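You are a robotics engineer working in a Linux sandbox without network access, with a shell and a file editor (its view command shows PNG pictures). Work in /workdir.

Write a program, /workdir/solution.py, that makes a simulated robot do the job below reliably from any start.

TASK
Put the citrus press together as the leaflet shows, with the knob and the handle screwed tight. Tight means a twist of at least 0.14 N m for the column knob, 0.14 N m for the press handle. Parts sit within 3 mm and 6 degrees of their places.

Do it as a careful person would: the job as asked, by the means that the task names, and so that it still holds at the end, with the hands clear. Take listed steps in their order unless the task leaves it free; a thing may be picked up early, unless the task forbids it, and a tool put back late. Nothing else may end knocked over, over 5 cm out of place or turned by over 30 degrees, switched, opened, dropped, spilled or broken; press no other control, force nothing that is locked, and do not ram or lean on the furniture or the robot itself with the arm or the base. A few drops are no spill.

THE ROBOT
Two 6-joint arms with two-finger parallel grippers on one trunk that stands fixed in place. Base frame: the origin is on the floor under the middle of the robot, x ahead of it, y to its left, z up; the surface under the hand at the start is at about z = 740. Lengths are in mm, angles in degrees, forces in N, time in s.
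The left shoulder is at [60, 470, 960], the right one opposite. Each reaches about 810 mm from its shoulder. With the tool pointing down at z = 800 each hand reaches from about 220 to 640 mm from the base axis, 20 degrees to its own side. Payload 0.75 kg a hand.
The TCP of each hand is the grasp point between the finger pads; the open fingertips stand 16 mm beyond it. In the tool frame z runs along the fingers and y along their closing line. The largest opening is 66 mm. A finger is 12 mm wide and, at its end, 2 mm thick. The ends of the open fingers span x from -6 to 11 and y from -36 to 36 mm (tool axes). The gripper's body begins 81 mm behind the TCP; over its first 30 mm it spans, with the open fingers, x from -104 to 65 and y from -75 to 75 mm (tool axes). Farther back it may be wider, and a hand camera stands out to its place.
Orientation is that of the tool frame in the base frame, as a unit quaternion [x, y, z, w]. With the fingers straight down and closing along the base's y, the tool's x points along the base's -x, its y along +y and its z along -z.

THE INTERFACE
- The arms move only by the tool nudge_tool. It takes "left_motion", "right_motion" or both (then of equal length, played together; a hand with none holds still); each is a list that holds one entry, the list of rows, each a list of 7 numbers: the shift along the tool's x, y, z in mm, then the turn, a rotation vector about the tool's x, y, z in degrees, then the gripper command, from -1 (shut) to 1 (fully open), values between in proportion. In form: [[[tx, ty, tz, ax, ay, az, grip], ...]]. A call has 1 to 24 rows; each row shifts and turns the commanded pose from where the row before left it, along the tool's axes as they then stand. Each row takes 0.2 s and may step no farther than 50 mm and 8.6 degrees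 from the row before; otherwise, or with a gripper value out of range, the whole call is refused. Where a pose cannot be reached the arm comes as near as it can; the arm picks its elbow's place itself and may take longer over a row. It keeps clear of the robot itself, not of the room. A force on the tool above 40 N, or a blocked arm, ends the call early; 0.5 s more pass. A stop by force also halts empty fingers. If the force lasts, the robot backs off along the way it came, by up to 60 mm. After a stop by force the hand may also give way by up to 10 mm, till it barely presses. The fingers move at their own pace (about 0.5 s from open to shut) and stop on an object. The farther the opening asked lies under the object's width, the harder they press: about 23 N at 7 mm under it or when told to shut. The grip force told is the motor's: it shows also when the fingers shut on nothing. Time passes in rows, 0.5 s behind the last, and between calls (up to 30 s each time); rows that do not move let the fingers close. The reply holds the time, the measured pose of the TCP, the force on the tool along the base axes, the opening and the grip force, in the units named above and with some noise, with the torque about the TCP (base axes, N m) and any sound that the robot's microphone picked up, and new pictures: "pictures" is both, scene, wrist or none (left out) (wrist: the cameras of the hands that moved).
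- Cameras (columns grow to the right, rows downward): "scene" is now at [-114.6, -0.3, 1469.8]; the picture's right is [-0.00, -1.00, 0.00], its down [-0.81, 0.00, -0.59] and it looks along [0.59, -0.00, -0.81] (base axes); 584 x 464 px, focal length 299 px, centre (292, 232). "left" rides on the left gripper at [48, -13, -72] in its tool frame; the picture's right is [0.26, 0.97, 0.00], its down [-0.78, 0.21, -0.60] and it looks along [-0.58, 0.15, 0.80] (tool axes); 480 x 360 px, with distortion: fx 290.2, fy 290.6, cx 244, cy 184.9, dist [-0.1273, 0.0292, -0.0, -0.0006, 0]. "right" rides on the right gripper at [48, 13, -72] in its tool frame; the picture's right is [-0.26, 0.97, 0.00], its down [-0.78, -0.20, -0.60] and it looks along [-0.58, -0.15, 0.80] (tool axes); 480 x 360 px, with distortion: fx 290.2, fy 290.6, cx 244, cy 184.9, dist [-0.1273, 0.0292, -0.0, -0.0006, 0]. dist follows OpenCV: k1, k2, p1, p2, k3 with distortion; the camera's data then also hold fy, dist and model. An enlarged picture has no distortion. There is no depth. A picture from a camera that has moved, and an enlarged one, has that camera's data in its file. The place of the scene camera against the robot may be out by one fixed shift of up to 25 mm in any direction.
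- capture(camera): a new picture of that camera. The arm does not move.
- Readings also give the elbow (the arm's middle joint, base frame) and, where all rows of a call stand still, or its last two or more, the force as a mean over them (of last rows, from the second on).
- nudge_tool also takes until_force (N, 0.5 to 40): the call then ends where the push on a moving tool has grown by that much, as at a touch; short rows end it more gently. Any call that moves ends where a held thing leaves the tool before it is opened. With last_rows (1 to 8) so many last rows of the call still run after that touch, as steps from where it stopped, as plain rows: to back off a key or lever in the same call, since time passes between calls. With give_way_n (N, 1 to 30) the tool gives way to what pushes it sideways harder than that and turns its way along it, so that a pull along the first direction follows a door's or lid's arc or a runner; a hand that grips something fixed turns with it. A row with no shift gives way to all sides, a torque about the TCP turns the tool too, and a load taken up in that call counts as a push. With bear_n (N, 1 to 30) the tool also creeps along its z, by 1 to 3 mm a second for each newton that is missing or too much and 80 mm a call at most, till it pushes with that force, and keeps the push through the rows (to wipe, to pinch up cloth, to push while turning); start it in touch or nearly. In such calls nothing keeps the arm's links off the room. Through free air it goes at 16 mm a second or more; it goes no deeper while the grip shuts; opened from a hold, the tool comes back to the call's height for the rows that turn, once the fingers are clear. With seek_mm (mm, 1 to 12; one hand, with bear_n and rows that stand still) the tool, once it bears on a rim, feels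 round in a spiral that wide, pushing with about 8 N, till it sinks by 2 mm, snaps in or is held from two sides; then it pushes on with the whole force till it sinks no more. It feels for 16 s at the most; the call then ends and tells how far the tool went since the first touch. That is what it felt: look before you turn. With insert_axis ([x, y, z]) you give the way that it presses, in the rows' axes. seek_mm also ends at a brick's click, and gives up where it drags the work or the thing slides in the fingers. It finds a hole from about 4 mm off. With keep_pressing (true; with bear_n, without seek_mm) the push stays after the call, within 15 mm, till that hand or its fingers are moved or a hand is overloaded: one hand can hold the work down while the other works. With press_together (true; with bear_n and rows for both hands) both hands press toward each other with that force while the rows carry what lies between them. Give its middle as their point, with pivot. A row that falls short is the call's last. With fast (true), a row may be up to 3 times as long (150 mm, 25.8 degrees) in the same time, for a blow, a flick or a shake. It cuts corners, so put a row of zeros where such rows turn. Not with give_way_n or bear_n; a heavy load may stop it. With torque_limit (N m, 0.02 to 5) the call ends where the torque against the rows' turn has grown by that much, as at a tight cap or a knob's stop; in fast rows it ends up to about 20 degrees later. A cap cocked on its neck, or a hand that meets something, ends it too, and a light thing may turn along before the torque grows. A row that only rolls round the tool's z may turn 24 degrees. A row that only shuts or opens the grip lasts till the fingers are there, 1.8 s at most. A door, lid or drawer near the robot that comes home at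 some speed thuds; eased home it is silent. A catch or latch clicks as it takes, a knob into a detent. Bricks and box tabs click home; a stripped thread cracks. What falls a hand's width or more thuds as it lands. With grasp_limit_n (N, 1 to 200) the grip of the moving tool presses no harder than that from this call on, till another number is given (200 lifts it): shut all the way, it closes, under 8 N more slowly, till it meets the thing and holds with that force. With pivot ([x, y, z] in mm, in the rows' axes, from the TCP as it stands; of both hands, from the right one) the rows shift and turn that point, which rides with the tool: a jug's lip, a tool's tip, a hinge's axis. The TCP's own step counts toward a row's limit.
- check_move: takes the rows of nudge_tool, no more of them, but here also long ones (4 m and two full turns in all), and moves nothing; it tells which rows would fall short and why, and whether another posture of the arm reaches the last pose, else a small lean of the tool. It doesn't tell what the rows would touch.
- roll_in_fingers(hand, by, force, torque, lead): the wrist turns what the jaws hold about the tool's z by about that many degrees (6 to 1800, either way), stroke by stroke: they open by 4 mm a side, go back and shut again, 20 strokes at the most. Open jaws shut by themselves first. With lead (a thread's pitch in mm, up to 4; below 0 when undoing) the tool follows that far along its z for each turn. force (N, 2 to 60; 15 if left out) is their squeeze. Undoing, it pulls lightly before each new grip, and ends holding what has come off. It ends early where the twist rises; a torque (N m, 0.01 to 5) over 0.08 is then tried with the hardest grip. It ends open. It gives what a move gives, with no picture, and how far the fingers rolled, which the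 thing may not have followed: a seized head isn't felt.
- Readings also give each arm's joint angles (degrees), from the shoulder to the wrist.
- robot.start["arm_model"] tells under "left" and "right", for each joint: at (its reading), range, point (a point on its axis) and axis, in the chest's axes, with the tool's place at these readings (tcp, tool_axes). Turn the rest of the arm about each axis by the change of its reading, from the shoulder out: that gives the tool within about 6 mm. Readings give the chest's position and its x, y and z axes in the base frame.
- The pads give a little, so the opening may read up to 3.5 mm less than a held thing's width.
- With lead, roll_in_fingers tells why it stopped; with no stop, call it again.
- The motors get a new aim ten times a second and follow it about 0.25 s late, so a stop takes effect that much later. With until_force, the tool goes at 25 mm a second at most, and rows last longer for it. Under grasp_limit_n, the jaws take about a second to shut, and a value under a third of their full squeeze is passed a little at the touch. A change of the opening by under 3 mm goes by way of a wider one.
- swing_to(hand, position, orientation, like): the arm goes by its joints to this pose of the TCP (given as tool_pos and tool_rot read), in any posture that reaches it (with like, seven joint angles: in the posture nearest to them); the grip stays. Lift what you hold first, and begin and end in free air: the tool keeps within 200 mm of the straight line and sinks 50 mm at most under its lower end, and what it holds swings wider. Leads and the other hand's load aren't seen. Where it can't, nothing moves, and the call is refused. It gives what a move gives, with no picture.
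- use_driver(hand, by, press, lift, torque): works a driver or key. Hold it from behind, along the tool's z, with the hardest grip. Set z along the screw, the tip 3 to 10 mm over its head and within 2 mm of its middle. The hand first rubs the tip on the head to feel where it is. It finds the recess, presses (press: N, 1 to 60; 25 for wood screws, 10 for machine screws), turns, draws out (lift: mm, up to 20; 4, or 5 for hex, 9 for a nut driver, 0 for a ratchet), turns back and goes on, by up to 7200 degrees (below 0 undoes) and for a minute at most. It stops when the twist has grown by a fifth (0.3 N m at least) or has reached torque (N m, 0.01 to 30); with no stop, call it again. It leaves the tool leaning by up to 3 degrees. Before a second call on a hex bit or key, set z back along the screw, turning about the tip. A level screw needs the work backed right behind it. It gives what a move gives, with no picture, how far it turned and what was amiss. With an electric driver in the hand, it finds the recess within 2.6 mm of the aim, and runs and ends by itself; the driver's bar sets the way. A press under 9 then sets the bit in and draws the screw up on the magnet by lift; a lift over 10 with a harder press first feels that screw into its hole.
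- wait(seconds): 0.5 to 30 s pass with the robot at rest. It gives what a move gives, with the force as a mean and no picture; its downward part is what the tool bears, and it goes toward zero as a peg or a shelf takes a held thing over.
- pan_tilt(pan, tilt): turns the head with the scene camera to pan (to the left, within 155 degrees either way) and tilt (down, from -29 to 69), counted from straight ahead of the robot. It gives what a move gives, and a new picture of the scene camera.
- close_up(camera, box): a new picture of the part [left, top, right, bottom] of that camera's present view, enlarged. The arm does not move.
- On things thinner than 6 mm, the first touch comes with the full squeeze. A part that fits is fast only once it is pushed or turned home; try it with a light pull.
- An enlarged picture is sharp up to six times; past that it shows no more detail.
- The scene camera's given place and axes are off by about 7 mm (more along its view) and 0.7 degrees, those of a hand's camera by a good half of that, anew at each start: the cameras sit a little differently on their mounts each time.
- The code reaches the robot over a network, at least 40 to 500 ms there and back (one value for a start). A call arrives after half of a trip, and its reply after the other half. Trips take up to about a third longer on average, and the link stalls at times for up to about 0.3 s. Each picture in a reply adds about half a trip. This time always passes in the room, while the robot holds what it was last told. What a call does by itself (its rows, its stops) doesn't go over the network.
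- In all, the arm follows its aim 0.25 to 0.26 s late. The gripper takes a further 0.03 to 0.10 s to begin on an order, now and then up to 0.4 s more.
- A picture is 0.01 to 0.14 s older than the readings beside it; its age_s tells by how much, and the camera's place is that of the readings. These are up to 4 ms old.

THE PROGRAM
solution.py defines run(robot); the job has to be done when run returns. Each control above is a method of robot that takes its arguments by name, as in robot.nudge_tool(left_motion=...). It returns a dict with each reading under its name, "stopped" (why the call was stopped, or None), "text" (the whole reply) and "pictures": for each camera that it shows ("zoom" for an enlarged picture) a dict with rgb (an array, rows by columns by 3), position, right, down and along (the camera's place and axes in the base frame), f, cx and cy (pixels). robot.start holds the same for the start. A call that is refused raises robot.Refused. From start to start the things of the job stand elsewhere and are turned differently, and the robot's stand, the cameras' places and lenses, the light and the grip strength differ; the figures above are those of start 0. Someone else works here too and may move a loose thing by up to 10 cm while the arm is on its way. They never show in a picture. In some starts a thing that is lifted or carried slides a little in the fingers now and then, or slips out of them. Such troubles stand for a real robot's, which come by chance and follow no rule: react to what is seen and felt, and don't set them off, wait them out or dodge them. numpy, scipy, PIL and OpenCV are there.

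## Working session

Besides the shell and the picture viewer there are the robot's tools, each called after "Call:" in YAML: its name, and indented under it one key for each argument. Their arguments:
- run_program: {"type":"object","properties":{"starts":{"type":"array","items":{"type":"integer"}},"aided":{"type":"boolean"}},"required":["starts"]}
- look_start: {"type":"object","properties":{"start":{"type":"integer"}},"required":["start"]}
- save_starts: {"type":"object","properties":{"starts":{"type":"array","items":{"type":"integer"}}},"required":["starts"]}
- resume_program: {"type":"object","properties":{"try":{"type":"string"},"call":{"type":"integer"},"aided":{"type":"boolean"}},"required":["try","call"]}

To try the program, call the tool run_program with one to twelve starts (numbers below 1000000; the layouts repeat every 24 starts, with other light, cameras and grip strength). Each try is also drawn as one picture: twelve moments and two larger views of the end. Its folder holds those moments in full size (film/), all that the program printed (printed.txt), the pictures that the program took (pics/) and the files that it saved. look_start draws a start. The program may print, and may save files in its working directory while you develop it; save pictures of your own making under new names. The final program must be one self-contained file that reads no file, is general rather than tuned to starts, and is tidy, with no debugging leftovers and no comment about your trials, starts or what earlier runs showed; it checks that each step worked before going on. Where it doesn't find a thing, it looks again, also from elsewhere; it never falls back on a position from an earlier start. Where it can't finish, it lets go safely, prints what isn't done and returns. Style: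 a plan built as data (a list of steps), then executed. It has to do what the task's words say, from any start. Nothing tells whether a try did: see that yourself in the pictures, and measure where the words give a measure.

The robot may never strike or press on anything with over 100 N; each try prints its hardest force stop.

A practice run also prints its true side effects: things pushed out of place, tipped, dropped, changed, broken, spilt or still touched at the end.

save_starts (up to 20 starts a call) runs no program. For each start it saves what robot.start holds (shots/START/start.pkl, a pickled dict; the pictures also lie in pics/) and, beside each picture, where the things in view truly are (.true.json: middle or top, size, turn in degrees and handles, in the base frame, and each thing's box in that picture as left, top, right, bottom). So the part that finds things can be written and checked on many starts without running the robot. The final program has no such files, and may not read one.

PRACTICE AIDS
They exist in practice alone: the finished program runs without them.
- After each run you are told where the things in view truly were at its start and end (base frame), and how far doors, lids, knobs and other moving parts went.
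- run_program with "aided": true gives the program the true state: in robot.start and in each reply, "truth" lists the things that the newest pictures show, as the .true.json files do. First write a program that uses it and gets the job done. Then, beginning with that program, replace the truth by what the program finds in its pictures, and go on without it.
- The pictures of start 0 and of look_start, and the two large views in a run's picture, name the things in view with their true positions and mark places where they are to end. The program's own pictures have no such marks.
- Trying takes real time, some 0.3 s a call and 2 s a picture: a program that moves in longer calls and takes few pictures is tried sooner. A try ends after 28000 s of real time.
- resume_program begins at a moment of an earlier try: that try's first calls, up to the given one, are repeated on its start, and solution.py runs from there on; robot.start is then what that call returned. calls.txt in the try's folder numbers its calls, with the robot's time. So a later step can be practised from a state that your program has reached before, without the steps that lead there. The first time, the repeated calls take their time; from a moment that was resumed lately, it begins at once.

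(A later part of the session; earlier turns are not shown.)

```bash
cd /workdir && cat src/55_plan*
```

```text
# ---------------------------------------------------------------- grips

BACK = 45.0     # how far from a part the open hand starts and ends


@dataclass
class Pinch:
    """A place on a part for the fingers, and the headings from which they may come."""

    place: tuple
    width: float
    headings: tuple = (0,)
    cost: float = 0.0
    spare: float = 10.0     # room on each side when they are open
    depths: tuple = (2, 9)  # how far the TCP stays short of the place; the first is best
    slant: float = 150.0    # up to which tilt of the hand the pads lie well


@dataclass
class Grip:
    """The tool's pose in a part's axes, and how far the fingers open to let go."""

    pose: np.ndarray
    width: float
    opening: float
    cost: float

    def feels_right(self, gap):
        return max(SHUT, self.width - 5) < gap < self.width + 4


ROUND = 24      # a round part is tried in so many turns
ALL_WAYS, BOTH_WAYS = tuple(range(0, 360, 15)), (0, 180)


@dataclass
class Part:
    """What the program knows about handling a part."""

    name: str
    turns: int              # in how many turns about its axis it is the same
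    pinches: list
    rests: tuple = (0,)     # tilts in which it may be put down on the table
    spins: tuple = (0,)     # turns about its axis that a wide picture hardly tells apart
    two_ended: bool = False

    @cached_property
    def alike(self):
        turns = about("z", np.arange(self.turns) * 360 / self.turns)
        over = shift(z=2 * SHAPES[self.name].middle[2]) @ about("x", 180)
        return np.concatenate([turns, over @ turns]) if self.two_ended else turns

    @cached_property
    def grips(self):
        """All grips at which the hand touches the part with its pads alone."""
        tree, found = cKDTree(SHAPES[self.name].skin), []
        for pinch in self.pinches:
            opening = min(pinch.width + 2 * pinch.spare, OPEN)
            body = np.concatenate([PALM.skin, *[p[p[:, 2] < -25] for p in finger_points(pinch.width)]])
            tips = np.concatenate(finger_points(pinch.width + 7))
            for way, tilt, roll, depth in itertools.product(pinch.headings, range(0, 150, 6), BOTH_WAYS, pinch.depths):
                pose = (shift(*pinch.place) @ about("z", way) @ about("y", 180 - tilt) @ about("z", roll)
                        @ shift(-3, 0, -depth))
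                if all(np.isinf(tree.query(move(pose, points), distance_upper_bound=room)[0]).all()
                       for points, room in ((tips, 2.2), (body, 3))):
                    cost = pinch.cost + 0.5 * (depth > pinch.depths[0]) + max(0, tilt - pinch.slant) / 40
                    found.append(Grip(pose, pinch.width, opening, cost))
        return found


def finger_points(gap):
    return [FINGERS[sign].skin + [0, sign * gap / 2, 0] for sign in (1, -1)]


PARTS = {part.name: part for part in (
    Part("sleeve", 4, [Pinch((0, 0, z), 36, ALL_WAYS[:6], cost) for z, cost in ((50, 0), (72, 0.2))],
         spins=ALL_WAYS[:6], two_ended=True),
    Part("cup", ROUND, [Pinch((0, 0, 44), 56.7, cost=0.3), Pinch((0, 27.7, 47), 2.6, BOTH_WAYS, 0.6, slant=24),
                        Pinch((0, 0, 22), 54.4, cost=0.6)], (0, 87)),
    Part("bracket", 1, [Pinch((0, 0, 18), 42, ALL_WAYS, 0.3), Pinch((34, 0, 7), 21.6, BOTH_WAYS)]),
    Part("funnel", ROUND, [Pinch((0, 45, 49), 2.6, BOTH_WAYS, depths=(9,), slant=30)], (37,)),
    Part("strainer", ROUND, [Pinch((0, 0, 11), 46.5, spare=5.5)]),
    Part("spring", ROUND, [Pinch((0, 0, z), 35.4, cost=cost) for z, cost in ((42, 0), (58, 0.2))],
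         spins=ALL_WAYS[::3], two_ended=True),
    Part("head", 1, [Pinch((0, 0, 28), 42, ALL_WAYS, 1.0), Pinch((46, 0, 37), 22, BOTH_WAYS)]),
    Part("knob", ROUND, [Pinch((0, 0, 21.5), 32.5), Pinch((0, 0, 8), 23.6, cost=0.8, spare=13)], (0, 73)),
    Part("handle", ROUND, [Pinch((0, 0, z), 26, cost=cost) for z, cost in ((55, 0), (78, 0.1))]),
)}


# ---------------------------------------------------------------- planning

def ramp(value, least, enough):
    """A cost that is nil from enough on, rises to 1 at least and is infinite below that."""
    return np.where(value >= least, np.clip((enough - value) / (enough - least), 0, 1) ** 2, np.inf)


def strain(chain, q):
    """Cost of postures that are near a joint's end, a straight wrist or a straight elbow."""
    margin = np.minimum(q - chain.limits[:, 0], chain.limits[:, 1] - q).min(-1)
    bend = np.abs(q[..., 4])
    return (ramp(margin, 4, 20) + ramp(bend, 10, 32) + ramp(q[..., 2], 28, 70) + ramp(-bend, -112, -90)
            + 0.15 * ramp(-np.abs(q[..., 3]), -180, 0))


def postures_along(chain, poses):
    """Postures for a row of tool poses (first axis), for both turns of the wrist, and the cost of each."""
    q = chain.postures(poses)
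    jump = np.abs(np.diff(q, axis=0)).max((0, -1), initial=0)
    return q, strain(chain, q).max(0) + ramp(-jump, -70, -30)


class Space:
    """All that one arm must keep clear of: the table, the counters beside it, the robot's stand and the given meshes."""

    def __init__(self, arm, pieces):
        self.chain, self.tried = arm.chain, arm.tried
        self.tree = cKDTree(np.concatenate([move(pose, mesh.skin) for mesh, pose in pieces]))

    def clearance(self, points, most):
        x, y, z = points.T
        stand, counters = np.maximum(x - 180, z - 1020), np.maximum(700 - np.abs(y), z - 900)
        things = self.tree.query(points, distance_upper_bound=most)[0]
        return min(most, np.min([things, z - TABLE, stand, counters]))

    def room(self, q, gap, load=None, most=25):
        """Least distance of the fingers, and that of the rest of the arm and its load."""
        elbow, wrist, tool = self.chain.frames(q)
        palm = move(tool, PALM.skin)
        local = move(inverse(wrist), palm)
        folded = np.linalg.norm(local[local[:, 0] < -45, 1:], axis=1).min(initial=100) - 25
        body = [palm, move(elbow, FOREARM.skin[FOREARM.skin[:, 0] > 60])]
        if load:
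            body.append(move(tool @ load.pose, load.mesh.skin[::3]))
        return (self.clearance(move(tool, np.concatenate(finger_points(gap))), most),
                min(self.clearance(np.concatenate(body), most), folded))

    def staleness(self, q):
        """Cost of postures like those from which the hand has tried before."""
        return sum(np.abs(q - tried).max(-1) < 15 for tried in self.tried)

    def crowding(self, path, gap):
        """Cost of coming near to things in these postures."""
        worst = 0
        for q in path:
            fingers, body = self.room(q, gap)
            worst = max(worst, ramp(fingers, 2.3, 9) + 1.5 * ramp(body, 5, 20))
            if np.isinf(worst):
                break
        return worst

    def route(self, start, goal, gap, load=None):
        """Postures to swing through, so that all keeps well clear on the way; None if there are none."""
        at_ends = [min(*self.room(q, gap, load, 30)) for q in (start, goal)]

        def free(a, b, margin):
            way = joint_way(a, b)
            legs = np.abs(np.diff(way, axis=0) * [11, 11, 8, 4, 4, 2.5]).sum(1)
            run = np.concatenate([[0], np.cumsum(legs)])
            for part in sorted(np.linspace(0, 1, int(run[-1] / margin) + 3)[1:], key=lambda p: abs(p - 0.5)):
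                q = np.array([np.interp(part * run[-1], run, joint) for joint in np.transpose(way)])
                need = min(margin, *[0.75 * room + margin / 40 * np.abs(q - end).max()
                                     for room, end in zip(at_ends, (start, goal))])
                if min(self.room(q, gap, load, need)) < need:
                    return False
            return True

        if free(start, goal, 24):
            return [goal]
        trees = [[start]], [[goal]]     # each holds the ways that lead out from its end
        for attempt, margin in enumerate(np.repeat([24, 17, 12], 200)):
            own, opposite = trees[attempt % 2], trees[1 - attempt % 2]
            way = own[CHANCE.integers(len(own))]
            q = way[-1] + CHANCE.normal([0, -12, 0, 0, 0, 0], [10, 12, 12, 12, 12, 15])
            if q[1] > PARK[1] - 8 and np.isfinite(strain(self.chain, q)) and free(way[-1], q, margin):
                own.append([*way, q])
                back = min(opposite, key=lambda way: np.abs(way[-1] - q).max())
                if free(q, back[-1], margin):
                    way = (own[-1] + back[::-1])[::1 if own is trees[0] else -1]
                    for k in range(len(way) - 2, 0, -1):
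                        if free(way[k - 1], way[k + 1], margin):
                            del way[k]
                    return way[1:]
        return None


@dataclass
class Stance:
    """A pose of a part, and how far it goes straight up from there before it is free."""

    pose: np.ndarray
    rise: float = 55.0
    cost: float = 0.0

    def tools(self, grips, count=2):
        """Tool poses from the open hand's start, over the grip itself, to the part lifted clear."""
        at = self.pose @ grips
        return np.array([*[at @ shift(z=-d) for d in np.linspace(BACK, 0, count, endpoint=False)],
                         *[shift(z=h) @ at for h in np.linspace(0, self.rise, count + 1)]])


@dataclass
class Hold:
    """An arm's hold on a part in a stance."""

    stance: Stance
    side: str
    grip: Grip
    turn: np.ndarray        # which of the part's like turns
    postures: np.ndarray    # from the open hand's start to the part lifted clear


class Holds:
    """The cost of each hold, by stance, arm, grip and like turn. Room is checked only on demand."""

    OUTLINE = np.concatenate([PALM.hull, FINGERS[1].hull + [0, 18, 0], FINGERS[-1].hull - [0, 18, 0]])

    def __init__(self, part, grips, stances, spaces):
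        self.part, self.grips, self.stances, self.spaces, self.checked = part, grips, stances, spaces, {}
        self.poses = part.alike @ np.array([grip.pose for grip in grips])[:, None]
        cost = np.full((len(stances), len(spaces), *self.poses.shape[:2], 2), np.inf, np.float32)
        for s, stance in enumerate(stances):
            height = (stance.pose @ self.poses)[..., 2, :]
            above = (height[..., :3] @ self.OUTLINE.T).min(-1) + height[..., 3] > TABLE + 2
            for a, space in enumerate(spaces.values()):
                q, strains = postures_along(space.chain, stance.tools(self.poses[above]))
                cost[s, a, above] = strains + space.staleness(q[0]) + stance.cost / 2
        self.cost = cost.reshape(*cost.shape[:3], -1) + np.float32([grip.cost / 2 for grip in grips])[:, None]

    def check(self, key):
        if key not in self.checked:
            s, a, k, m = key
            side, space = list(self.spaces.items())[a]
            path = space.chain.postures(self.stances[s].tools(self.poses[k, m // 2], 4))[:, m % 2]
            self.checked[key] = Hold(self.stances[s], side, self.grips[k], self.part.alike[m // 2], path)
            self.cost[key] += space.crowding([path[4], *path], self.grips[k].opening) if np.isfinite(path).all() else np.inf
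        return self.checked[key]

    def cheapest(self):
        while np.isfinite(self.cost.min()):
            key = np.unravel_index(self.cost.argmin(), self.cost.shape)
            if key in self.checked:
                return self.checked[key]
            self.check(key)
        return None

    def carries(self):
        """The holds, two for each carry, that bring the part from the first stance to the second, and their cost.

        It may be put down in the further stances, for another grip or the other hand.
        """
        best, found, least = self.cost.min(-1), None, np.inf
        for tries in range(6000):
            keys = [(*key, self.cost[key].argmin()) for key in cheapest_way(best, 3 if len(self.stances) > 2 else 1)]
            if not keys or least <= sum(self.cost[key] for key in keys) + 0.003 * tries:
                break
            for key in keys[::-1]:
                self.check(key)
                best[key[:3]] = self.cost[key[:3]].min()
                if np.isinf(self.cost[key]):
                    break
            if sum(self.cost[key] for key in keys) < least:
                found, least = [self.checked[key] for key in keys], sum(self.cost[key] for key in keys)
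        return found, least


def cheapest_way(cost, most):
    """Stance, arm and grip of each hold on the cheapest way, of so many carries at most, from stance 0 to stance 1."""
    to_go, onward = [np.where(np.arange(len(cost)) == 1, 0, np.inf).astype(cost.dtype)], []
    for _ in range(most):
        onward.append((cost + to_go[-1][:, None, None]).min(0))
        to_go.append(np.minimum(to_go[0], (cost + onward[-1]).min((1, 2))))
    holds, stance = [], 0
    while stance != 1 and np.isfinite(to_go.pop()[stance]):
        arm, grip = np.unravel_index((cost[stance] + onward.pop()).argmin(), cost.shape[1:])
        holds.append((stance, arm, grip))
        stance = (cost[:, arm, grip] + to_go[-1]).argmin()
        holds.append((stance, arm, grip))
    return holds


def free_stances(part, table, others):
    """Stances on free spots of the table, from its right to its left."""
    mesh = SHAPES[part.name]
    radius = np.linalg.norm((mesh.hull - mesh.middle)[:, :2], axis=1).max()
    spots = table.spots(15, 0.7 * radius + 20)
    room = cKDTree(np.concatenate([move(thing.pose, thing.mesh.skin)[:, :2] for thing in others])).query(spots[:, :2])[0] - radius
    fitness = np.where(room > 15, 2 * np.minimum(room, 50), -np.inf)
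    best = {(fitness - np.linalg.norm(spots - [380, y, TABLE], axis=1)).argmax() for y in (-250, -120, 0, 120, 250)}
    return [Stance(shift(*spots[k]) @ about("z", turn) @ mesh.resting(tilt), cost=2)
            for k in best for tilt in part.rests for turn in range(0, 360 // (1 if tilt else part.turns), 30)]


def plan_strokes(part, home, spaces):
    """A hold from which a hand can turn a round part far clockwise, and by how many degrees."""
    step, options = 5, []
    grips = [grip for grip in part.grips if grip.cost < 0.3]
    turns = about("z", -np.arange(0, 480, step))
    tools = home @ turns[:, None] @ np.array([grip.pose for grip in grips])
    for side, space in spaces.items():
        q = space.chain.postures(tools)
        costs = np.maximum(strain(space.chain, q[:-1]), ramp(-np.abs(np.diff(q, axis=0)).max(-1), -30, -12))
        for arc in (90, 75, 60, 45, 30):
            cost = sliding_window_view(costs, arc // step + 1, 0).max(-1)[:360 // step] + 45 / arc
            options += [(cost[t, k, w], side, arc, t, k, w, q[t:t + arc // step + 1, k, w]) for t, k, w in np.argwhere(np.isfinite(cost))]
    least, found, crowded = np.inf, None, {}
    for cost, side, arc, t, k, w, path in sorted(options, key=lambda option: option[0]):
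        if cost >= least:
            break
        space, opening = spaces[side], grips[k].opening
        way_in = space.chain.postures(tools[t, k] @ shift(z=-np.array([BACK, BACK / 2])))[:, w]
        for n, q in enumerate(path):
            if (side, t + n, k) not in crowded:
                crowded[side, t + n, k] = space.crowding([q], opening)
        cost += max(crowded[side, t + n, k] for n in range(len(path))) + 0.3 * strain(space.chain, way_in).max()
        cost += space.staleness(way_in[0])
        if cost < least and np.abs(way_in - path[0]).max() < 70 and space.crowding(way_in, opening) < 1:
            least, found = cost, (Hold(Stance(home), side, grips[k], turns[t], np.array([*way_in, *path])), arc)
    if found is None:
        raise Trouble(f"no hand has room to turn the {part.name}")
    return found
```

```bash
cd /workdir && cat src/60_bench*
```

```text
# ---------------------------------------------------------------- keeping track of the things

CALIBRATION_POSTURES = np.array([
    [13, -13, 141, 32, 34, -19], [16, 20, 95, 0, 82, -81], [53, 23, 98, -31, 87, -81],
    [40, -6, 138, -52, 58, 5], [50, 2, 120, -18, 62, 52], [52, 5, 120, 8, 22, 72],
    [-11, 16, 114, 56, 73, 101], [44, 10, 121, 103, -33, 11], [-8, 0, 140, -109, -50, -148]], float)
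UNSEEN = Mesh([box(*WORK_AREA, (0, 105))], 14), shift(z=TABLE)      # where things not yet found may stand
LARGE = ("leaflet", "base")
CLEAR = 0.3         # the least likeness of a thing that a close picture shows


def other(side):
    return SIDES[1 - SIDES.index(side)]


class Bench:
    """The robot at its table, and what it knows of the things there."""

    def __init__(self, rig):
        self.rig, self.arms = rig, rig.arms
        self.things, self.table = {}, None
        self.mounted = {}       # the parts that were last brought to their places -> those, in the base's axes

    def where(self, thing):
        return thing.pose if thing.holder is None else self.arms[thing.holder].pose @ thing.pose

    def middle(self, thing):
        return move(self.where(thing), thing.mesh.middle)

    def load(self, side):
        return next((thing for thing in self.things.values() if thing.holder == side), None)

    def others(self, name):
        return [thing for thing in self.things.values() if thing.name != name]

    def space(self, side, without=None, extra=()):
        """What stands in one arm's way."""
        arm = self.arms[other(side)]
        pieces = [(thing.mesh, self.where(thing)) for thing in self.others(without) if thing.holder != side]
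        return Space(self.arms[side], [*pieces, *arm_pieces(arm.chain.frames(arm.joints), arm.gap), *extra])

    def route(self, side, goal, extra=()):
        arm = self.arms[side]
        return self.space(side, extra=extra).route(arm.joints, goal, arm.gap, self.load(side))

    def travel(self, side, goal, extra=()):
        """Bring an arm to a posture, round all that is in the way."""
        if np.abs(goal - self.arms[side].joints).max() > 3:
            route = self.route(side, goal, extra)
            if route is None:
                raise Trouble(f"there is no free way for the {side} arm")
            self.arms[side].travel(route)

    def park(self, *sides):
        for side in sides:
            self.travel(side, PARK)

    def viewpoints(self, side, point, elevation, extra, radius):
        """Postures in which a hand's camera sees what lies round a point; a low view goes across the scene camera's."""
        arm = self.arms[side]
        way, rise, distance, roll, offset = (a.ravel() for a in np.meshgrid(
            np.arange(0, 360, 10), elevation + np.array([-12, 0, 12]), (190, 240, 300), (0, 90, 180, 270), (8, 20)))
        frame = shift(*point) @ about("z", way) @ about("y", 90 + rise) @ shift(z=-distance) @ about("z", roll - 90)
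        q, cost = postures_along(arm.chain, [frame @ about("x", -offset) @ inverse(self.rig.calibration.mounts[side])])
        along = np.cos(np.radians(way) - np.arctan2(*(point - self.rig.eye("scene"))[1::-1])) * np.cos(np.radians(rise))
        cost += (((rise - elevation) / 20) ** 2 + (distance / 400) ** 2 + 1.7 * along ** 2)[:, None]
        cost += 0.001 * np.abs(np.nan_to_num(q[0]) - arm.joints).sum(-1) + 0.1 * CHANCE.random(cost.shape)
        space, between = self.space(side, extra=extra), self.space(side)
        for k, turn in zip(*np.unravel_index(cost.argsort(None)[:np.isfinite(cost).sum()], cost.shape)):
            sight = np.linspace(frame[k, :3, 3], point - (radius + 16) * frame[k, :3, 2], 16)
            if between.clearance(sight, 20) > 16 and min(space.room(q[0, k, turn], OPEN, most=30)) >= 30:
                yield q[0, k, turn]

    def watch(self, side, point, elevation, extra=(), radius=39):
        """Bring a hand's camera to see a point from a given elevation; tells whether it could."""
        for posture in itertools.islice(self.viewpoints(side, point, elevation, extra, radius), 0, 11, 10):
            route = self.route(side, posture, [piece for piece in extra if piece is UNSEEN])
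            if route:
                self.arms[side].travel(route)
                self.arms[side].fingers(OPEN)
                return True
        return False

    def calibrate(self):
        """Let each hand look at the table from many sides, till cameras and arms agree."""
        for arm in self.arms.values():
            arm.swing(PARK)
        self.rig.aim_head()
        wide, scene, looks = self.rig.look("scene"), self.rig.survey(), []
        self.find_large(wide, scene)
        for change in (0, 4, -4):
            for side in SIDES:
                for q in CALIBRATION_POSTURES + change:
                    if min(self.space(side, extra=[UNSEEN]).room(q, OPEN, most=30)) >= 30:
                        self.travel(side, q, [UNSEEN])
                        looks.append(self.rig.look(side))
                self.travel(side, PARK, [UNSEEN])
            good = self.rig.calibration.adjust(scene, looks)
            note("calibration", good, len(looks))
            if min(good.values()) >= 6:
                self.find_large(self.rig.calibration.place(wide), scene)
                return
        raise Trouble("the cameras could not be calibrated")

    def find_large(self, wide, scene):
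        self.table, self.things = table_outline(scene), {}
        find_all(LARGE, [Clues(wide, self.table)], self.things)
        if "base" not in self.things:
            raise Trouble("the base is not to be seen")

    def carry_along(self, but=()):
        """Take the mounted parts to be in their places on the base."""
        for thing in self.things.values():
            if thing.name in self.mounted and thing.holder is None and thing not in but:
                thing.pose = self.things["base"].pose @ self.mounted[thing.name]

    def survey(self):
        """Look over the table; follow what has shifted, and seek what is no longer where it was."""
        self.park(*SIDES)
        clues = [Clues(view, self.table) for view in self.rig.survey()]
        base = self.things["base"]
        base.pose = shift(*base.pose[:2, 3], TABLE) @ about("z", heading(base.pose))
        self.carry_along()
        note_before([base])
        score = examine(base, clues, self.others("base"))
        note("base", round(score, 2), to_twist(inverse(BEFORE["base"]) @ base.pose))
        if score < 0.45:
            found = find("base", clues, [thing for thing in self.others("base") if thing.name not in self.mounted])
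            note("found base", round(found.score, 2), found.pose[:2, 3] - base.pose[:2, 3])
            base.pose = found.pose if found.score > score else base.pose
        self.carry_along()
        for thing in list(self.things.values()):
            if thing.name not in (*LARGE, *self.mounted) and not thing.holder:
                score = examine(copy.copy(thing), clues, self.others(thing.name))
                if score < 0.65 * thing.score:
                    note("gone", thing.name, round(score, 2), round(thing.score, 2))
                    del self.things[thing.name]
        find_all(LOOKS, clues, self.things)
        note_survey(self, clues)

    def refit(self, thing, views, spread, starts, reaches=(12, 6, 3, 2)):
        """Fit a thing to pictures from the best of several poses, and tell how well they then bear it out."""
        trials = [Thing(thing.name, pose, thing.holder) for pose in starts]
        for trial in trials:
            free = doubt(self.where(trial), *spread)
            trial.score = likeness(fit({trial: free}, views, self.others(thing.name), reaches)[trial])
        best = max(trials, key=lambda trial: trial.score)
        thing.pose = best.pose
        note_fit(self, [thing], views, "refit", [round(100 * trial.score) for trial in trials])
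        return best.score

    def close_up(self, camera, thing):
        return self.rig.look(camera, self.middle(thing), 2.2 * thing.mesh.radius + 50)

    def look_down(self, point, radius=39):
        """A picture from over a point of the table, by the nearer hand if it can."""
        for side in SIDES[::1 if point[1] > 0 else -1]:
            self.park(other(side))
            if self.watch(side, point, 72, [UNSEEN], radius):
                return [self.rig.look(side, point, 260)]
        return []

    def search(self, name):
        """Seek a thing with the hands' cameras, all over the table."""
        for y, x in itertools.product((0, -200, 200, -400, 400), (380, 560)):
            for view in self.look_down(np.array([x, y, TABLE])):
                thing = find(name, [Clues(view, self.table)], self.others(name))
                note("search", name, x, y, round(thing.score, 2))
                if thing.score > 0.5:
                    return thing
        raise Trouble(f"the {name} is nowhere to be seen")

    def locate(self, name):
        """Find a loose part and settle, from two sides, how it lies."""
        if name not in self.things:
            self.things[name] = self.search(name)
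        thing = self.things[name]
        self.park(*SIDES)
        views = [self.close_up("scene", thing), *self.look_down(self.middle(thing), thing.mesh.radius)]
        poses = [thing.pose]
        if thing.score < 0.7:
            found = find(name, [Clues(views[-1], self.table)], self.others(name))
            note("again", name, round(found.score, 2))
            if found.score > CLEAR and np.linalg.norm(self.middle(found) - self.middle(thing)) < 40:
                poses.append(found.pose)
        starts = [pose @ about("z", spin) for pose in poses for spin in PARTS[name].spins]
        if self.refit(thing, views, (4, 1, 0.5 if thing.pose[2, 2] > 0.99 else 4, 6), starts) < CLEAR:
            del self.things[name]
            raise Trouble(f"the {name} is not where it was")
        return thing
```

```bash
cd /workdir && cat src/70_work* src/75_job*
```

```text
# ---------------------------------------------------------------- handling

# Where to try the mouth of a hole, one place after the other.
PROBES = [(0, 0), (0, 0), (1.5, 0), (-1.5, 0), (0, 1.5), (0, -1.5), (0, 0), (2, 2), (-2, -2), (2, -2), (-2, 2)]
# How a thing may have slid in the fingers, in the tool's axes.
SLIDES = np.array([*about("y", np.array([-24, -12, 12, 24])), *shift(x=np.array([-7, 7])), *shift(z=np.array([-7, 7]))])
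SWINGS = about("y", np.r_[-84:-30:12, 36:90:12])
PITCH, SEATED = 1.25, 2.0   # of the threads, and how high a part may seem to stand that is screwed down
NUDGES = (6, 10, 14, 18)    # where a tightening stroke halts to read the torque
LIGHT, FIRM = 4.5, 26       # grip limits for running a nut down, and for tightening it


class Fitter(Bench):
    """Picks parts up, puts them in their places and screws them tight."""

    def __init__(self, rig):
        super().__init__(rig)
        self.grips = {}         # side -> the grip that the hand has, or is about to take
        self.free_at = {}       # side -> height of the tool from which its load is free, while it is not
        self.started = set()    # the parts that have begun to take their thread

    def place(self, step):
        return self.things[step.on].pose @ shift(*step.at)

    def misfit(self, step):
        """Shift and turn by which a part is off its place, in that place's axes."""
        part = PARTS[step.part]
        twists = to_twist(inverse(self.place(step)) @ self.where(self.things[step.part]) @ inverse(part.alike))
        twist = twists[np.linalg.norm(twists[:, 3:], axis=1).argmin()]
        return twist * [1, 1, 1, 1, 1, part.turns < ROUND]

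    def plan(self, step):
        """The holds at both ends of the first carry that brings a part toward its place."""
        part, thing = PARTS[step.part], self.things[step.part]
        self.park(*SIDES)
        spaces = {side: self.space(side, step.part) for side in SIDES}
        off = self.misfit(step)
        start = Stance(thing.pose, step.rise - off[2]) if np.hypot(*off[:2]) < 15 else Stance(thing.pose)
        stances = [start, Stance(self.place(step) @ shift(z=step.thread), step.rise - step.thread)]
        holds, cost = Holds(part, part.grips, stances, spaces).carries()
        if cost > 3:
            spots = free_stances(part, self.table, self.others(step.part))
            holds, cost = Holds(part, part.grips, stances + spots, spaces).carries()
        if holds is None:
            raise Trouble(f"no hand has room to bring the {step.part} to its place")
        note_plan(step, holds, cost)
        return holds[0], holds[1].stance if len(holds) > 2 else None

    def approach(self, thing, hold):
        """Bring the open hand before a thing, and make sure that it is still there."""
        arm = self.arms[hold.side]
        arm.tried.append(hold.postures[0])
        self.park(other(hold.side))
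        arm.fingers(hold.grip.opening)
        self.travel(hold.side, hold.postures[0])
        views, before = [self.rig.look(hold.side), self.close_up("scene", thing)], self.middle(thing)
        score = self.refit(thing, views, (3, 1, 1, 3), [thing.pose])
        note("approach moved", self.middle(thing) - before)
        if score < CLEAR or np.linalg.norm(self.middle(thing) - before) > 8:
            raise Trouble(f"the {thing.name} is not where it was")
        self.grips[hold.side] = hold.grip

    def pick(self, thing, hold):
        """Grip a thing and lift it clear."""
        arm = self.arms[hold.side]
        self.approach(thing, hold)
        tool = thing.pose @ hold.turn @ hold.grip.pose
        arm.reach(tool @ shift(z=-BACK / 2), within=1.5)
        arm.reach(tool, within=1.2)
        note("at grip", to_twist(inverse(tool) @ arm.pose))
        arm.fingers(0)
        note("gap", arm.gap, hold.grip.width)
        if not hold.grip.feels_right(arm.gap):
            raise Trouble(f"the {thing.name} is not between the fingers")
        thing.pose, thing.holder = inverse(arm.pose) @ thing.pose, hold.side
        self.free_at[hold.side] = arm.pose[2, 3] + hold.stance.rise
        self.lift(thing)

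    def lift(self, thing):
        """Bring a gripped thing straight up till it is free, and see how it lies in the fingers."""
        side, arm = thing.holder, self.arms[thing.holder]
        if side in self.free_at and arm.gap > SHUT:
            self.slide(thing, self.free_at[side] - arm.pose[2, 3])
            del self.free_at[side]
        self.see_in_hand(thing, PARTS[thing.name].spins)

    def see_in_hand(self, thing, spins=(0,)):
        """Measure a held thing anew; tells whether it has slid much. A hand that has lost it is opened."""
        side, before = thing.holder, thing.pose
        views = [self.rig.look(side), self.close_up("scene", thing)]
        if self.arms[side].gap < SHUT:
            del self.things[thing.name]
            self.let_go(side)
            raise Trouble(f"the {thing.name} is not in the hand")
        spun = before @ about("z", np.array(spins[1:]))
        for enough, starts in ((0.5, []), (0.38, [*SLIDES @ before, *spun]), (CLEAR, SWINGS @ before)):
            if self.refit(thing, views, (3, 3, 4, 5), [thing.pose, *starts], (16, 8, 4, 2)) > enough:
                note("in hand", to_twist(thing.pose @ inverse(before)))
                return np.abs(to_twist(thing.pose @ inverse(before))).max() > 5
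        thing.pose = before
        return False

    def guide(self, thing, goal, stride=10.0, learn=True):
        """Move a held thing straight to a pose; returns by how much it stays off."""
        arm = self.arms[thing.holder]
        arm.follow(arm.line(goal @ inverse(thing.pose), stride), learn)
        return self.middle(thing) - move(goal, thing.mesh.middle)

    def slide(self, thing, by, start=None):
        """Lead a held thing straight up or down, giving way to what guides it."""
        goal = self.where(thing) if start is None else start
        count = int(abs(by) / 45) + 1
        for _ in range(count):
            goal = shift(z=by / count) @ goal
            off = self.guide(thing, goal, 8, learn=False)
            note("slide", off)
            if abs(off[2]) > 12:
                raise Trouble(f"the {thing.name} jams")
            goal = shift(*off[:2] / 2) @ goal

    def let_go(self, side):
        """Open a hand and draw it back from what it was at."""
        arm, thing = self.arms[side], self.load(side)
        arm.relax()
        if thing:
            thing.pose, thing.holder = self.where(thing), None
        self.free_at.pop(side, None)
        arm.fingers(self.grips.pop(side).opening)
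        arm.follow(arm.line(arm.pose @ shift(z=-BACK)))

    def bring(self, thing, stances):
        """Carry a held thing to over the best of some stances, and tell the hold there."""
        side = thing.holder
        self.park(other(side))
        for _ in range(3):
            grip = replace(self.grips[side], pose=inverse(thing.pose))
            hold = Holds(PARTS[thing.name], [grip], stances, {side: self.space(side)}).cheapest()
            if hold is None:
                raise Trouble(f"the hand has no room to put the {thing.name} down")
            note("bring", hold.postures[4], hold.postures[-1])
            self.travel(side, hold.postures[-1])
            if not self.see_in_hand(thing):
                self.free_at[side] = self.arms[side].pose[2, 3]
                return hold
        raise Trouble(f"the {thing.name} keeps sliding in the fingers")

    def set_down(self, thing, stances):
        """Put a held thing on the table."""
        self.mounted.pop(thing.name, None)
        hold = self.bring(thing, stances)
        goal = hold.stance.pose @ hold.turn
        for height in (36, 22, 10, -3):
            if self.guide(thing, shift(z=height) @ goal, 4, learn=False)[2] > 6:
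                break
        self.let_go(hold.side)
        thing.pose = shift(z=TABLE - move(thing.pose, thing.mesh.hull)[:, 2].min()) @ thing.pose

    def sight(self, step, cameras, reaches=(4, 2)):
        """Measure a part together with the thing that it goes on, and tell how well the pictures bear it out."""
        thing, support = self.things[step.part], self.things[step.on]
        point, span = self.middle(thing) - [0, 0, 15], 1.7 * thing.mesh.radius + 60
        views = [self.rig.look(camera, point, span) for camera in cameras]
        if thing.holder:
            views.append(self.rig.look(thing.holder))
        doubts = {thing: doubt(self.where(thing), 3, 3, 3, 5),
                  support: doubt(support.pose, 2, 1, 0.3, 1.5 if step.thread else 0.3)}
        note_before(doubts)
        edges = fit(doubts, views, self.things.values(), reaches)
        self.carry_along(but=doubts)
        note_fit(self, list(doubts), views, "sight", self.misfit(step))
        return min(likeness(edges[thing]), 2 * likeness(edges[support]))

    def mount(self, step):
        """Put a held part in its place under the eye of the other hand, and let go."""
        thing = self.things[step.part]
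        self.mounted[step.part] = self.mounted.get(step.on, np.eye(4)) @ shift(*step.at)
        hold = self.bring(thing, [Stance(self.place(step) @ shift(z=step.thread), step.rise - step.thread)])
        arm, watcher = self.arms[hold.side], other(hold.side)
        sweep = [piece for q in hold.postures for piece in arm_pieces(arm.chain.frames(q), OPEN)]
        watching = self.watch(watcher, move(self.place(step), [0, 0, step.mouth + 15]), 20, sweep)
        cameras = ["scene", watcher] if watching else ["scene"]

        def over(height, aside=(0, 0)):
            return self.place(step) @ shift(*aside, height) @ hold.turn

        if self.sight(step, cameras, (16, 8, 4, 2)) < CLEAR:
            raise Trouble(f"the {step.part} or its place does not look as it should")
        depth = max(step.mouth - 9, step.thread - 3)
        for aside in PROBES:
            self.guide(thing, over(step.mouth + 8, aside))
            self.sight(step, cameras, (8, 4, 2))
            off = self.guide(thing, over(step.mouth + 4, aside))
            note("aim", off)
            off = self.guide(thing, over(depth, aside), 4, learn=False)
            note("entry", off)
            self.sight(step, cameras, (8, 4, 2))
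            if self.misfit(step)[2] < max(depth + 4.5, step.thread + 2.5):
                break
        else:
            raise Trouble(f"the {step.part} does not go on")
        if depth > step.thread:
            self.slide(thing, -3 - depth, over(depth))
        self.let_go(hold.side)
        return cameras

    def sits(self, step, cameras):
        """Whether the pictures show a part in its place; one that is to be screwed may stand higher by its thread."""
        score = self.sight(step, cameras, (12, 6, 3, 2))
        off = self.misfit(step)
        return (score > CLEAR and np.hypot(*off[:2]) < 2.4 and -3 < off[2] < step.thread + 2.5
                and np.linalg.norm(off[3:]) < 4.5)

    def stroke(self, step, hold, stops, force):
        """Grip a part, turn it clockwise from stop to stop, open and go back; returns the torque at each stop."""
        arm, place = self.arms[hold.side], self.place(step)
        centre = shift(*self.things[step.part].pose[:3, 3] - place[:3, 3]) @ place @ hold.turn
        if np.linalg.norm((arm.pose - centre @ hold.grip.pose)[:3, 3] * [1, 1, 0.5]) > 1.3:
            arm.reach(centre @ hold.grip.pose, within=1.3)
        if force:
            arm.fingers(0, force)
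            if not hold.grip.feels_right(arm.gap):
                raise Trouble(f"the {step.part} is not between the fingers")
        path, torques = [arm.chain.solve(centre @ hold.grip.pose, arm.joints)], []
        for start, end in itertools.pairwise([0, *stops]):
            done = len(path)
            for angle in np.linspace(start, end, int((end - start) / 7) + 3)[1:]:
                path.append(arm.chain.solve(centre @ about("z", -angle) @ hold.grip.pose, path[-1]))
            if not np.isfinite(path).all():
                raise Trouble(f"the {hold.side} arm cannot reach")
            arm.follow(path[done:], learn=False, strained=True)
            torques.append(arm.torque[2])
        note("stroke", force, arm.gap, (arm.pose - arm.chain.tool(path[-1]))[:3, 3], np.round(100 * np.array(torques)))
        arm.fingers(hold.grip.opening)
        arm.follow(path[-2::-1])
        return np.array(torques)

    def height(self, step, cameras):
        """How far a part that is being screwed down still stands over its place."""
        if self.sight(step, cameras, (16, 8, 4, 2)) < CLEAR:
            raise Trouble(f"the {step.part} does not look as it should")
        return self.misfit(step)[2]

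    def tighten(self, step, hold, cameras):
        """Turn a seated part on in short, firm strokes; tells whether it bore the twist in two of them running.

        The joints' friction shows in the torque, so a stroke with open fingers is taken off.
        """
        borne = 0
        for _ in range(6):
            idle = self.stroke(step, hold, NUDGES, 0)
            twists = self.stroke(step, hold, NUDGES, FIRM) - idle
            note("twists", np.round(100 * twists))
            borne = borne + 1 if np.median(twists[1:]) > 1.15 * step.twist else 0
            if self.height(step, cameras) < SEATED and borne > 1:
                return True
        return False

    def screw(self, step):
        """Run a part down its thread, with a grip too light to shift the press, and tighten it."""
        thing = self.things[step.part]
        self.park(*SIDES)
        spaces = {side: self.space(side, step.part) for side in SIDES}
        hold, arc = plan_strokes(PARTS[step.part], self.place(step) @ shift(z=step.thread / 2), spaces)
        note_plan(step, [hold], arc)
        arm, watcher = self.arms[hold.side], other(hold.side)
        self.approach(thing, hold)
        sweep = [piece for q in hold.postures[::3] for piece in arm_pieces(arm.chain.frames(q), OPEN)]
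        cameras = ["scene", hold.side] + [watcher] * self.watch(watcher, self.middle(thing), 15, sweep)
        self.started.add(step.part)
        force, height = LIGHT, self.height(step, cameras)
        for _ in range(12):
            for _ in range(0, 360, arc):
                self.stroke(step, hold, [arc], force)
            before, height = height, self.height(step, cameras)
            if before - height < PITCH / 2.5:
                note_state(self, step.part + "_down")
                if height < SEATED and self.tighten(step, hold, cameras):
                    self.let_go(hold.side)
                    return
                force = min(force + 2, 2 * LIGHT)
        raise Trouble(f"the {step.part} does not come tight")

    def recover(self):
        """Get both hands clear after a trouble; a part that is still held stays in the hand."""
        for side, arm in self.arms.items():
            try:
                arm.swing(arm.joints)
                if self.load(side):
                    self.lift(self.load(side))
                elif side in self.grips:
                    self.let_go(side)
            except Trouble as trouble:
                print(f"Also, {trouble}.")

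    def put_aside(self, thing):
        self.set_down(thing, free_stances(PARTS[thing.name], self.table, self.others(thing.name)))

    def see_at_place(self, step):
        """Look whether a part that was brought to its place is there; returns the cameras that show it."""
        thing, place = self.things[step.part], self.place(step)
        point = move(place, thing.mesh.middle)
        able = (side for side in SIDES if self.watch(side, point, 36, [UNSEEN], thing.mesh.radius))
        cameras = ["scene", *itertools.islice(able, 1)]
        views = [self.rig.look(camera, point, 2.2 * thing.mesh.radius + 70) for camera in cameras]
        starts = [place @ shift(z=height) @ about("z", spin)
                  for height in np.linspace(0, step.mouth, 5) for spin in PARTS[step.part].spins]
        if self.refit(thing, views, (4, 4, 6, 6), starts) > 0.4:
            return cameras
        del self.mounted[step.part], self.things[step.part]
        raise Trouble(f"the {step.part} is not at its place")

    def fit_part(self, step):
        """One try at bringing a part from where it is to its place; tells whether it sits there."""
        if step.part in self.mounted:
            self.things.setdefault(step.part, Thing(step.part, self.place(step)))
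        self.survey()
        if not any(map(self.load, SIDES)):
            if step.part not in self.mounted:
                self.locate(step.part)
            elif self.sits(step, self.see_at_place(step)) or step.part in self.started:
                return True
            take, halfway = self.plan(step)
            self.pick(self.things[step.part], take)
            if halfway:
                self.set_down(self.things[step.part], [halfway])
                return False
        return self.sits(step, self.mount(step))

    def do(self, step):
        """Carry out one step, trying again after each trouble; a part that has been through two is gripped anew."""
        troubles = 0
        for arm in self.arms.values():
            arm.tried.clear()
        for _ in range(12):
            try:
                if troubles > 1 and any(map(self.load, SIDES)):
                    troubles = 0
                    self.put_aside(self.things[step.part])
                if self.fit_part(step):
                    note_state(self, step.part + "_on")
                    if step.twist:
                        self.screw(step)
                        note_state(self, step.part + "_tight")
                    return
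            except Trouble as trouble:
                print(f"With the {step.part}: {trouble}.")
                note_trouble(self, step, trouble)
                self.recover()
                troubles = troubles + 1 if any(map(self.load, SIDES)) else 0
        raise Trouble(f"the {step.part} could not be fitted")

    def stand_down(self):
        """Put down what is still held, and bring the hands clear."""
        for _ in range(3):
            try:
                for thing in filter(None, map(self.load, SIDES)):
                    self.put_aside(thing)
                self.park(*SIDES)
                return
            except Trouble as trouble:
                print(f"While clearing up: {trouble}.")
                self.recover()


# ---------------------------------------------------------------- the job

@dataclass
class Step:
    """A part, the thing it goes on, and its place in that thing's axes."""

    part: str
    on: str
    at: tuple
    mouth: float            # how far above its place the part begins to be guided
    rise: float             # how far above its place it is free
    thread: float = 0.0     # how far it is screwed down
    twist: float = 0.0      # and how tight, in N m


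PLAN = [
    Step("sleeve", "base", (0, 0, 16), 240, 264),
    Step("cup", "base", (SPAN, 0, 16), 3, 40),
    Step("bracket", "base", (0, 0, 106), 150, 174),
    Step("funnel", "bracket", (SPAN, 0, -25.4), 14, 48),
    Step("strainer", "funnel", (0, 0, 38.5), 14, 36),
    Step("spring", "base", (0, 0, 134), 122, 146),
    Step("head", "base", (0, 0, 209), 47, 71),
    Step("knob", "head", (-0.6, 0, 46.2), STUD, 30, thread=7.5, twist=0.14),
    Step("handle", "head", (84.8, 0, 44.4), STUD, 30, thread=5.3, twist=0.14),
]


def run(robot):
    fitter, to_do = Fitter(Rig(robot)), list(PLAN)
    try:
        fitter.calibrate()
        note_state(fitter, "start")
        while to_do:
            fitter.do(to_do[0])
            del to_do[0]
        print("The press is put together.")
    except Trouble as trouble:
        print(f"Giving up: {trouble}. Not done: {', '.join(step.part for step in to_do)}.")
    fitter.stand_down()
```

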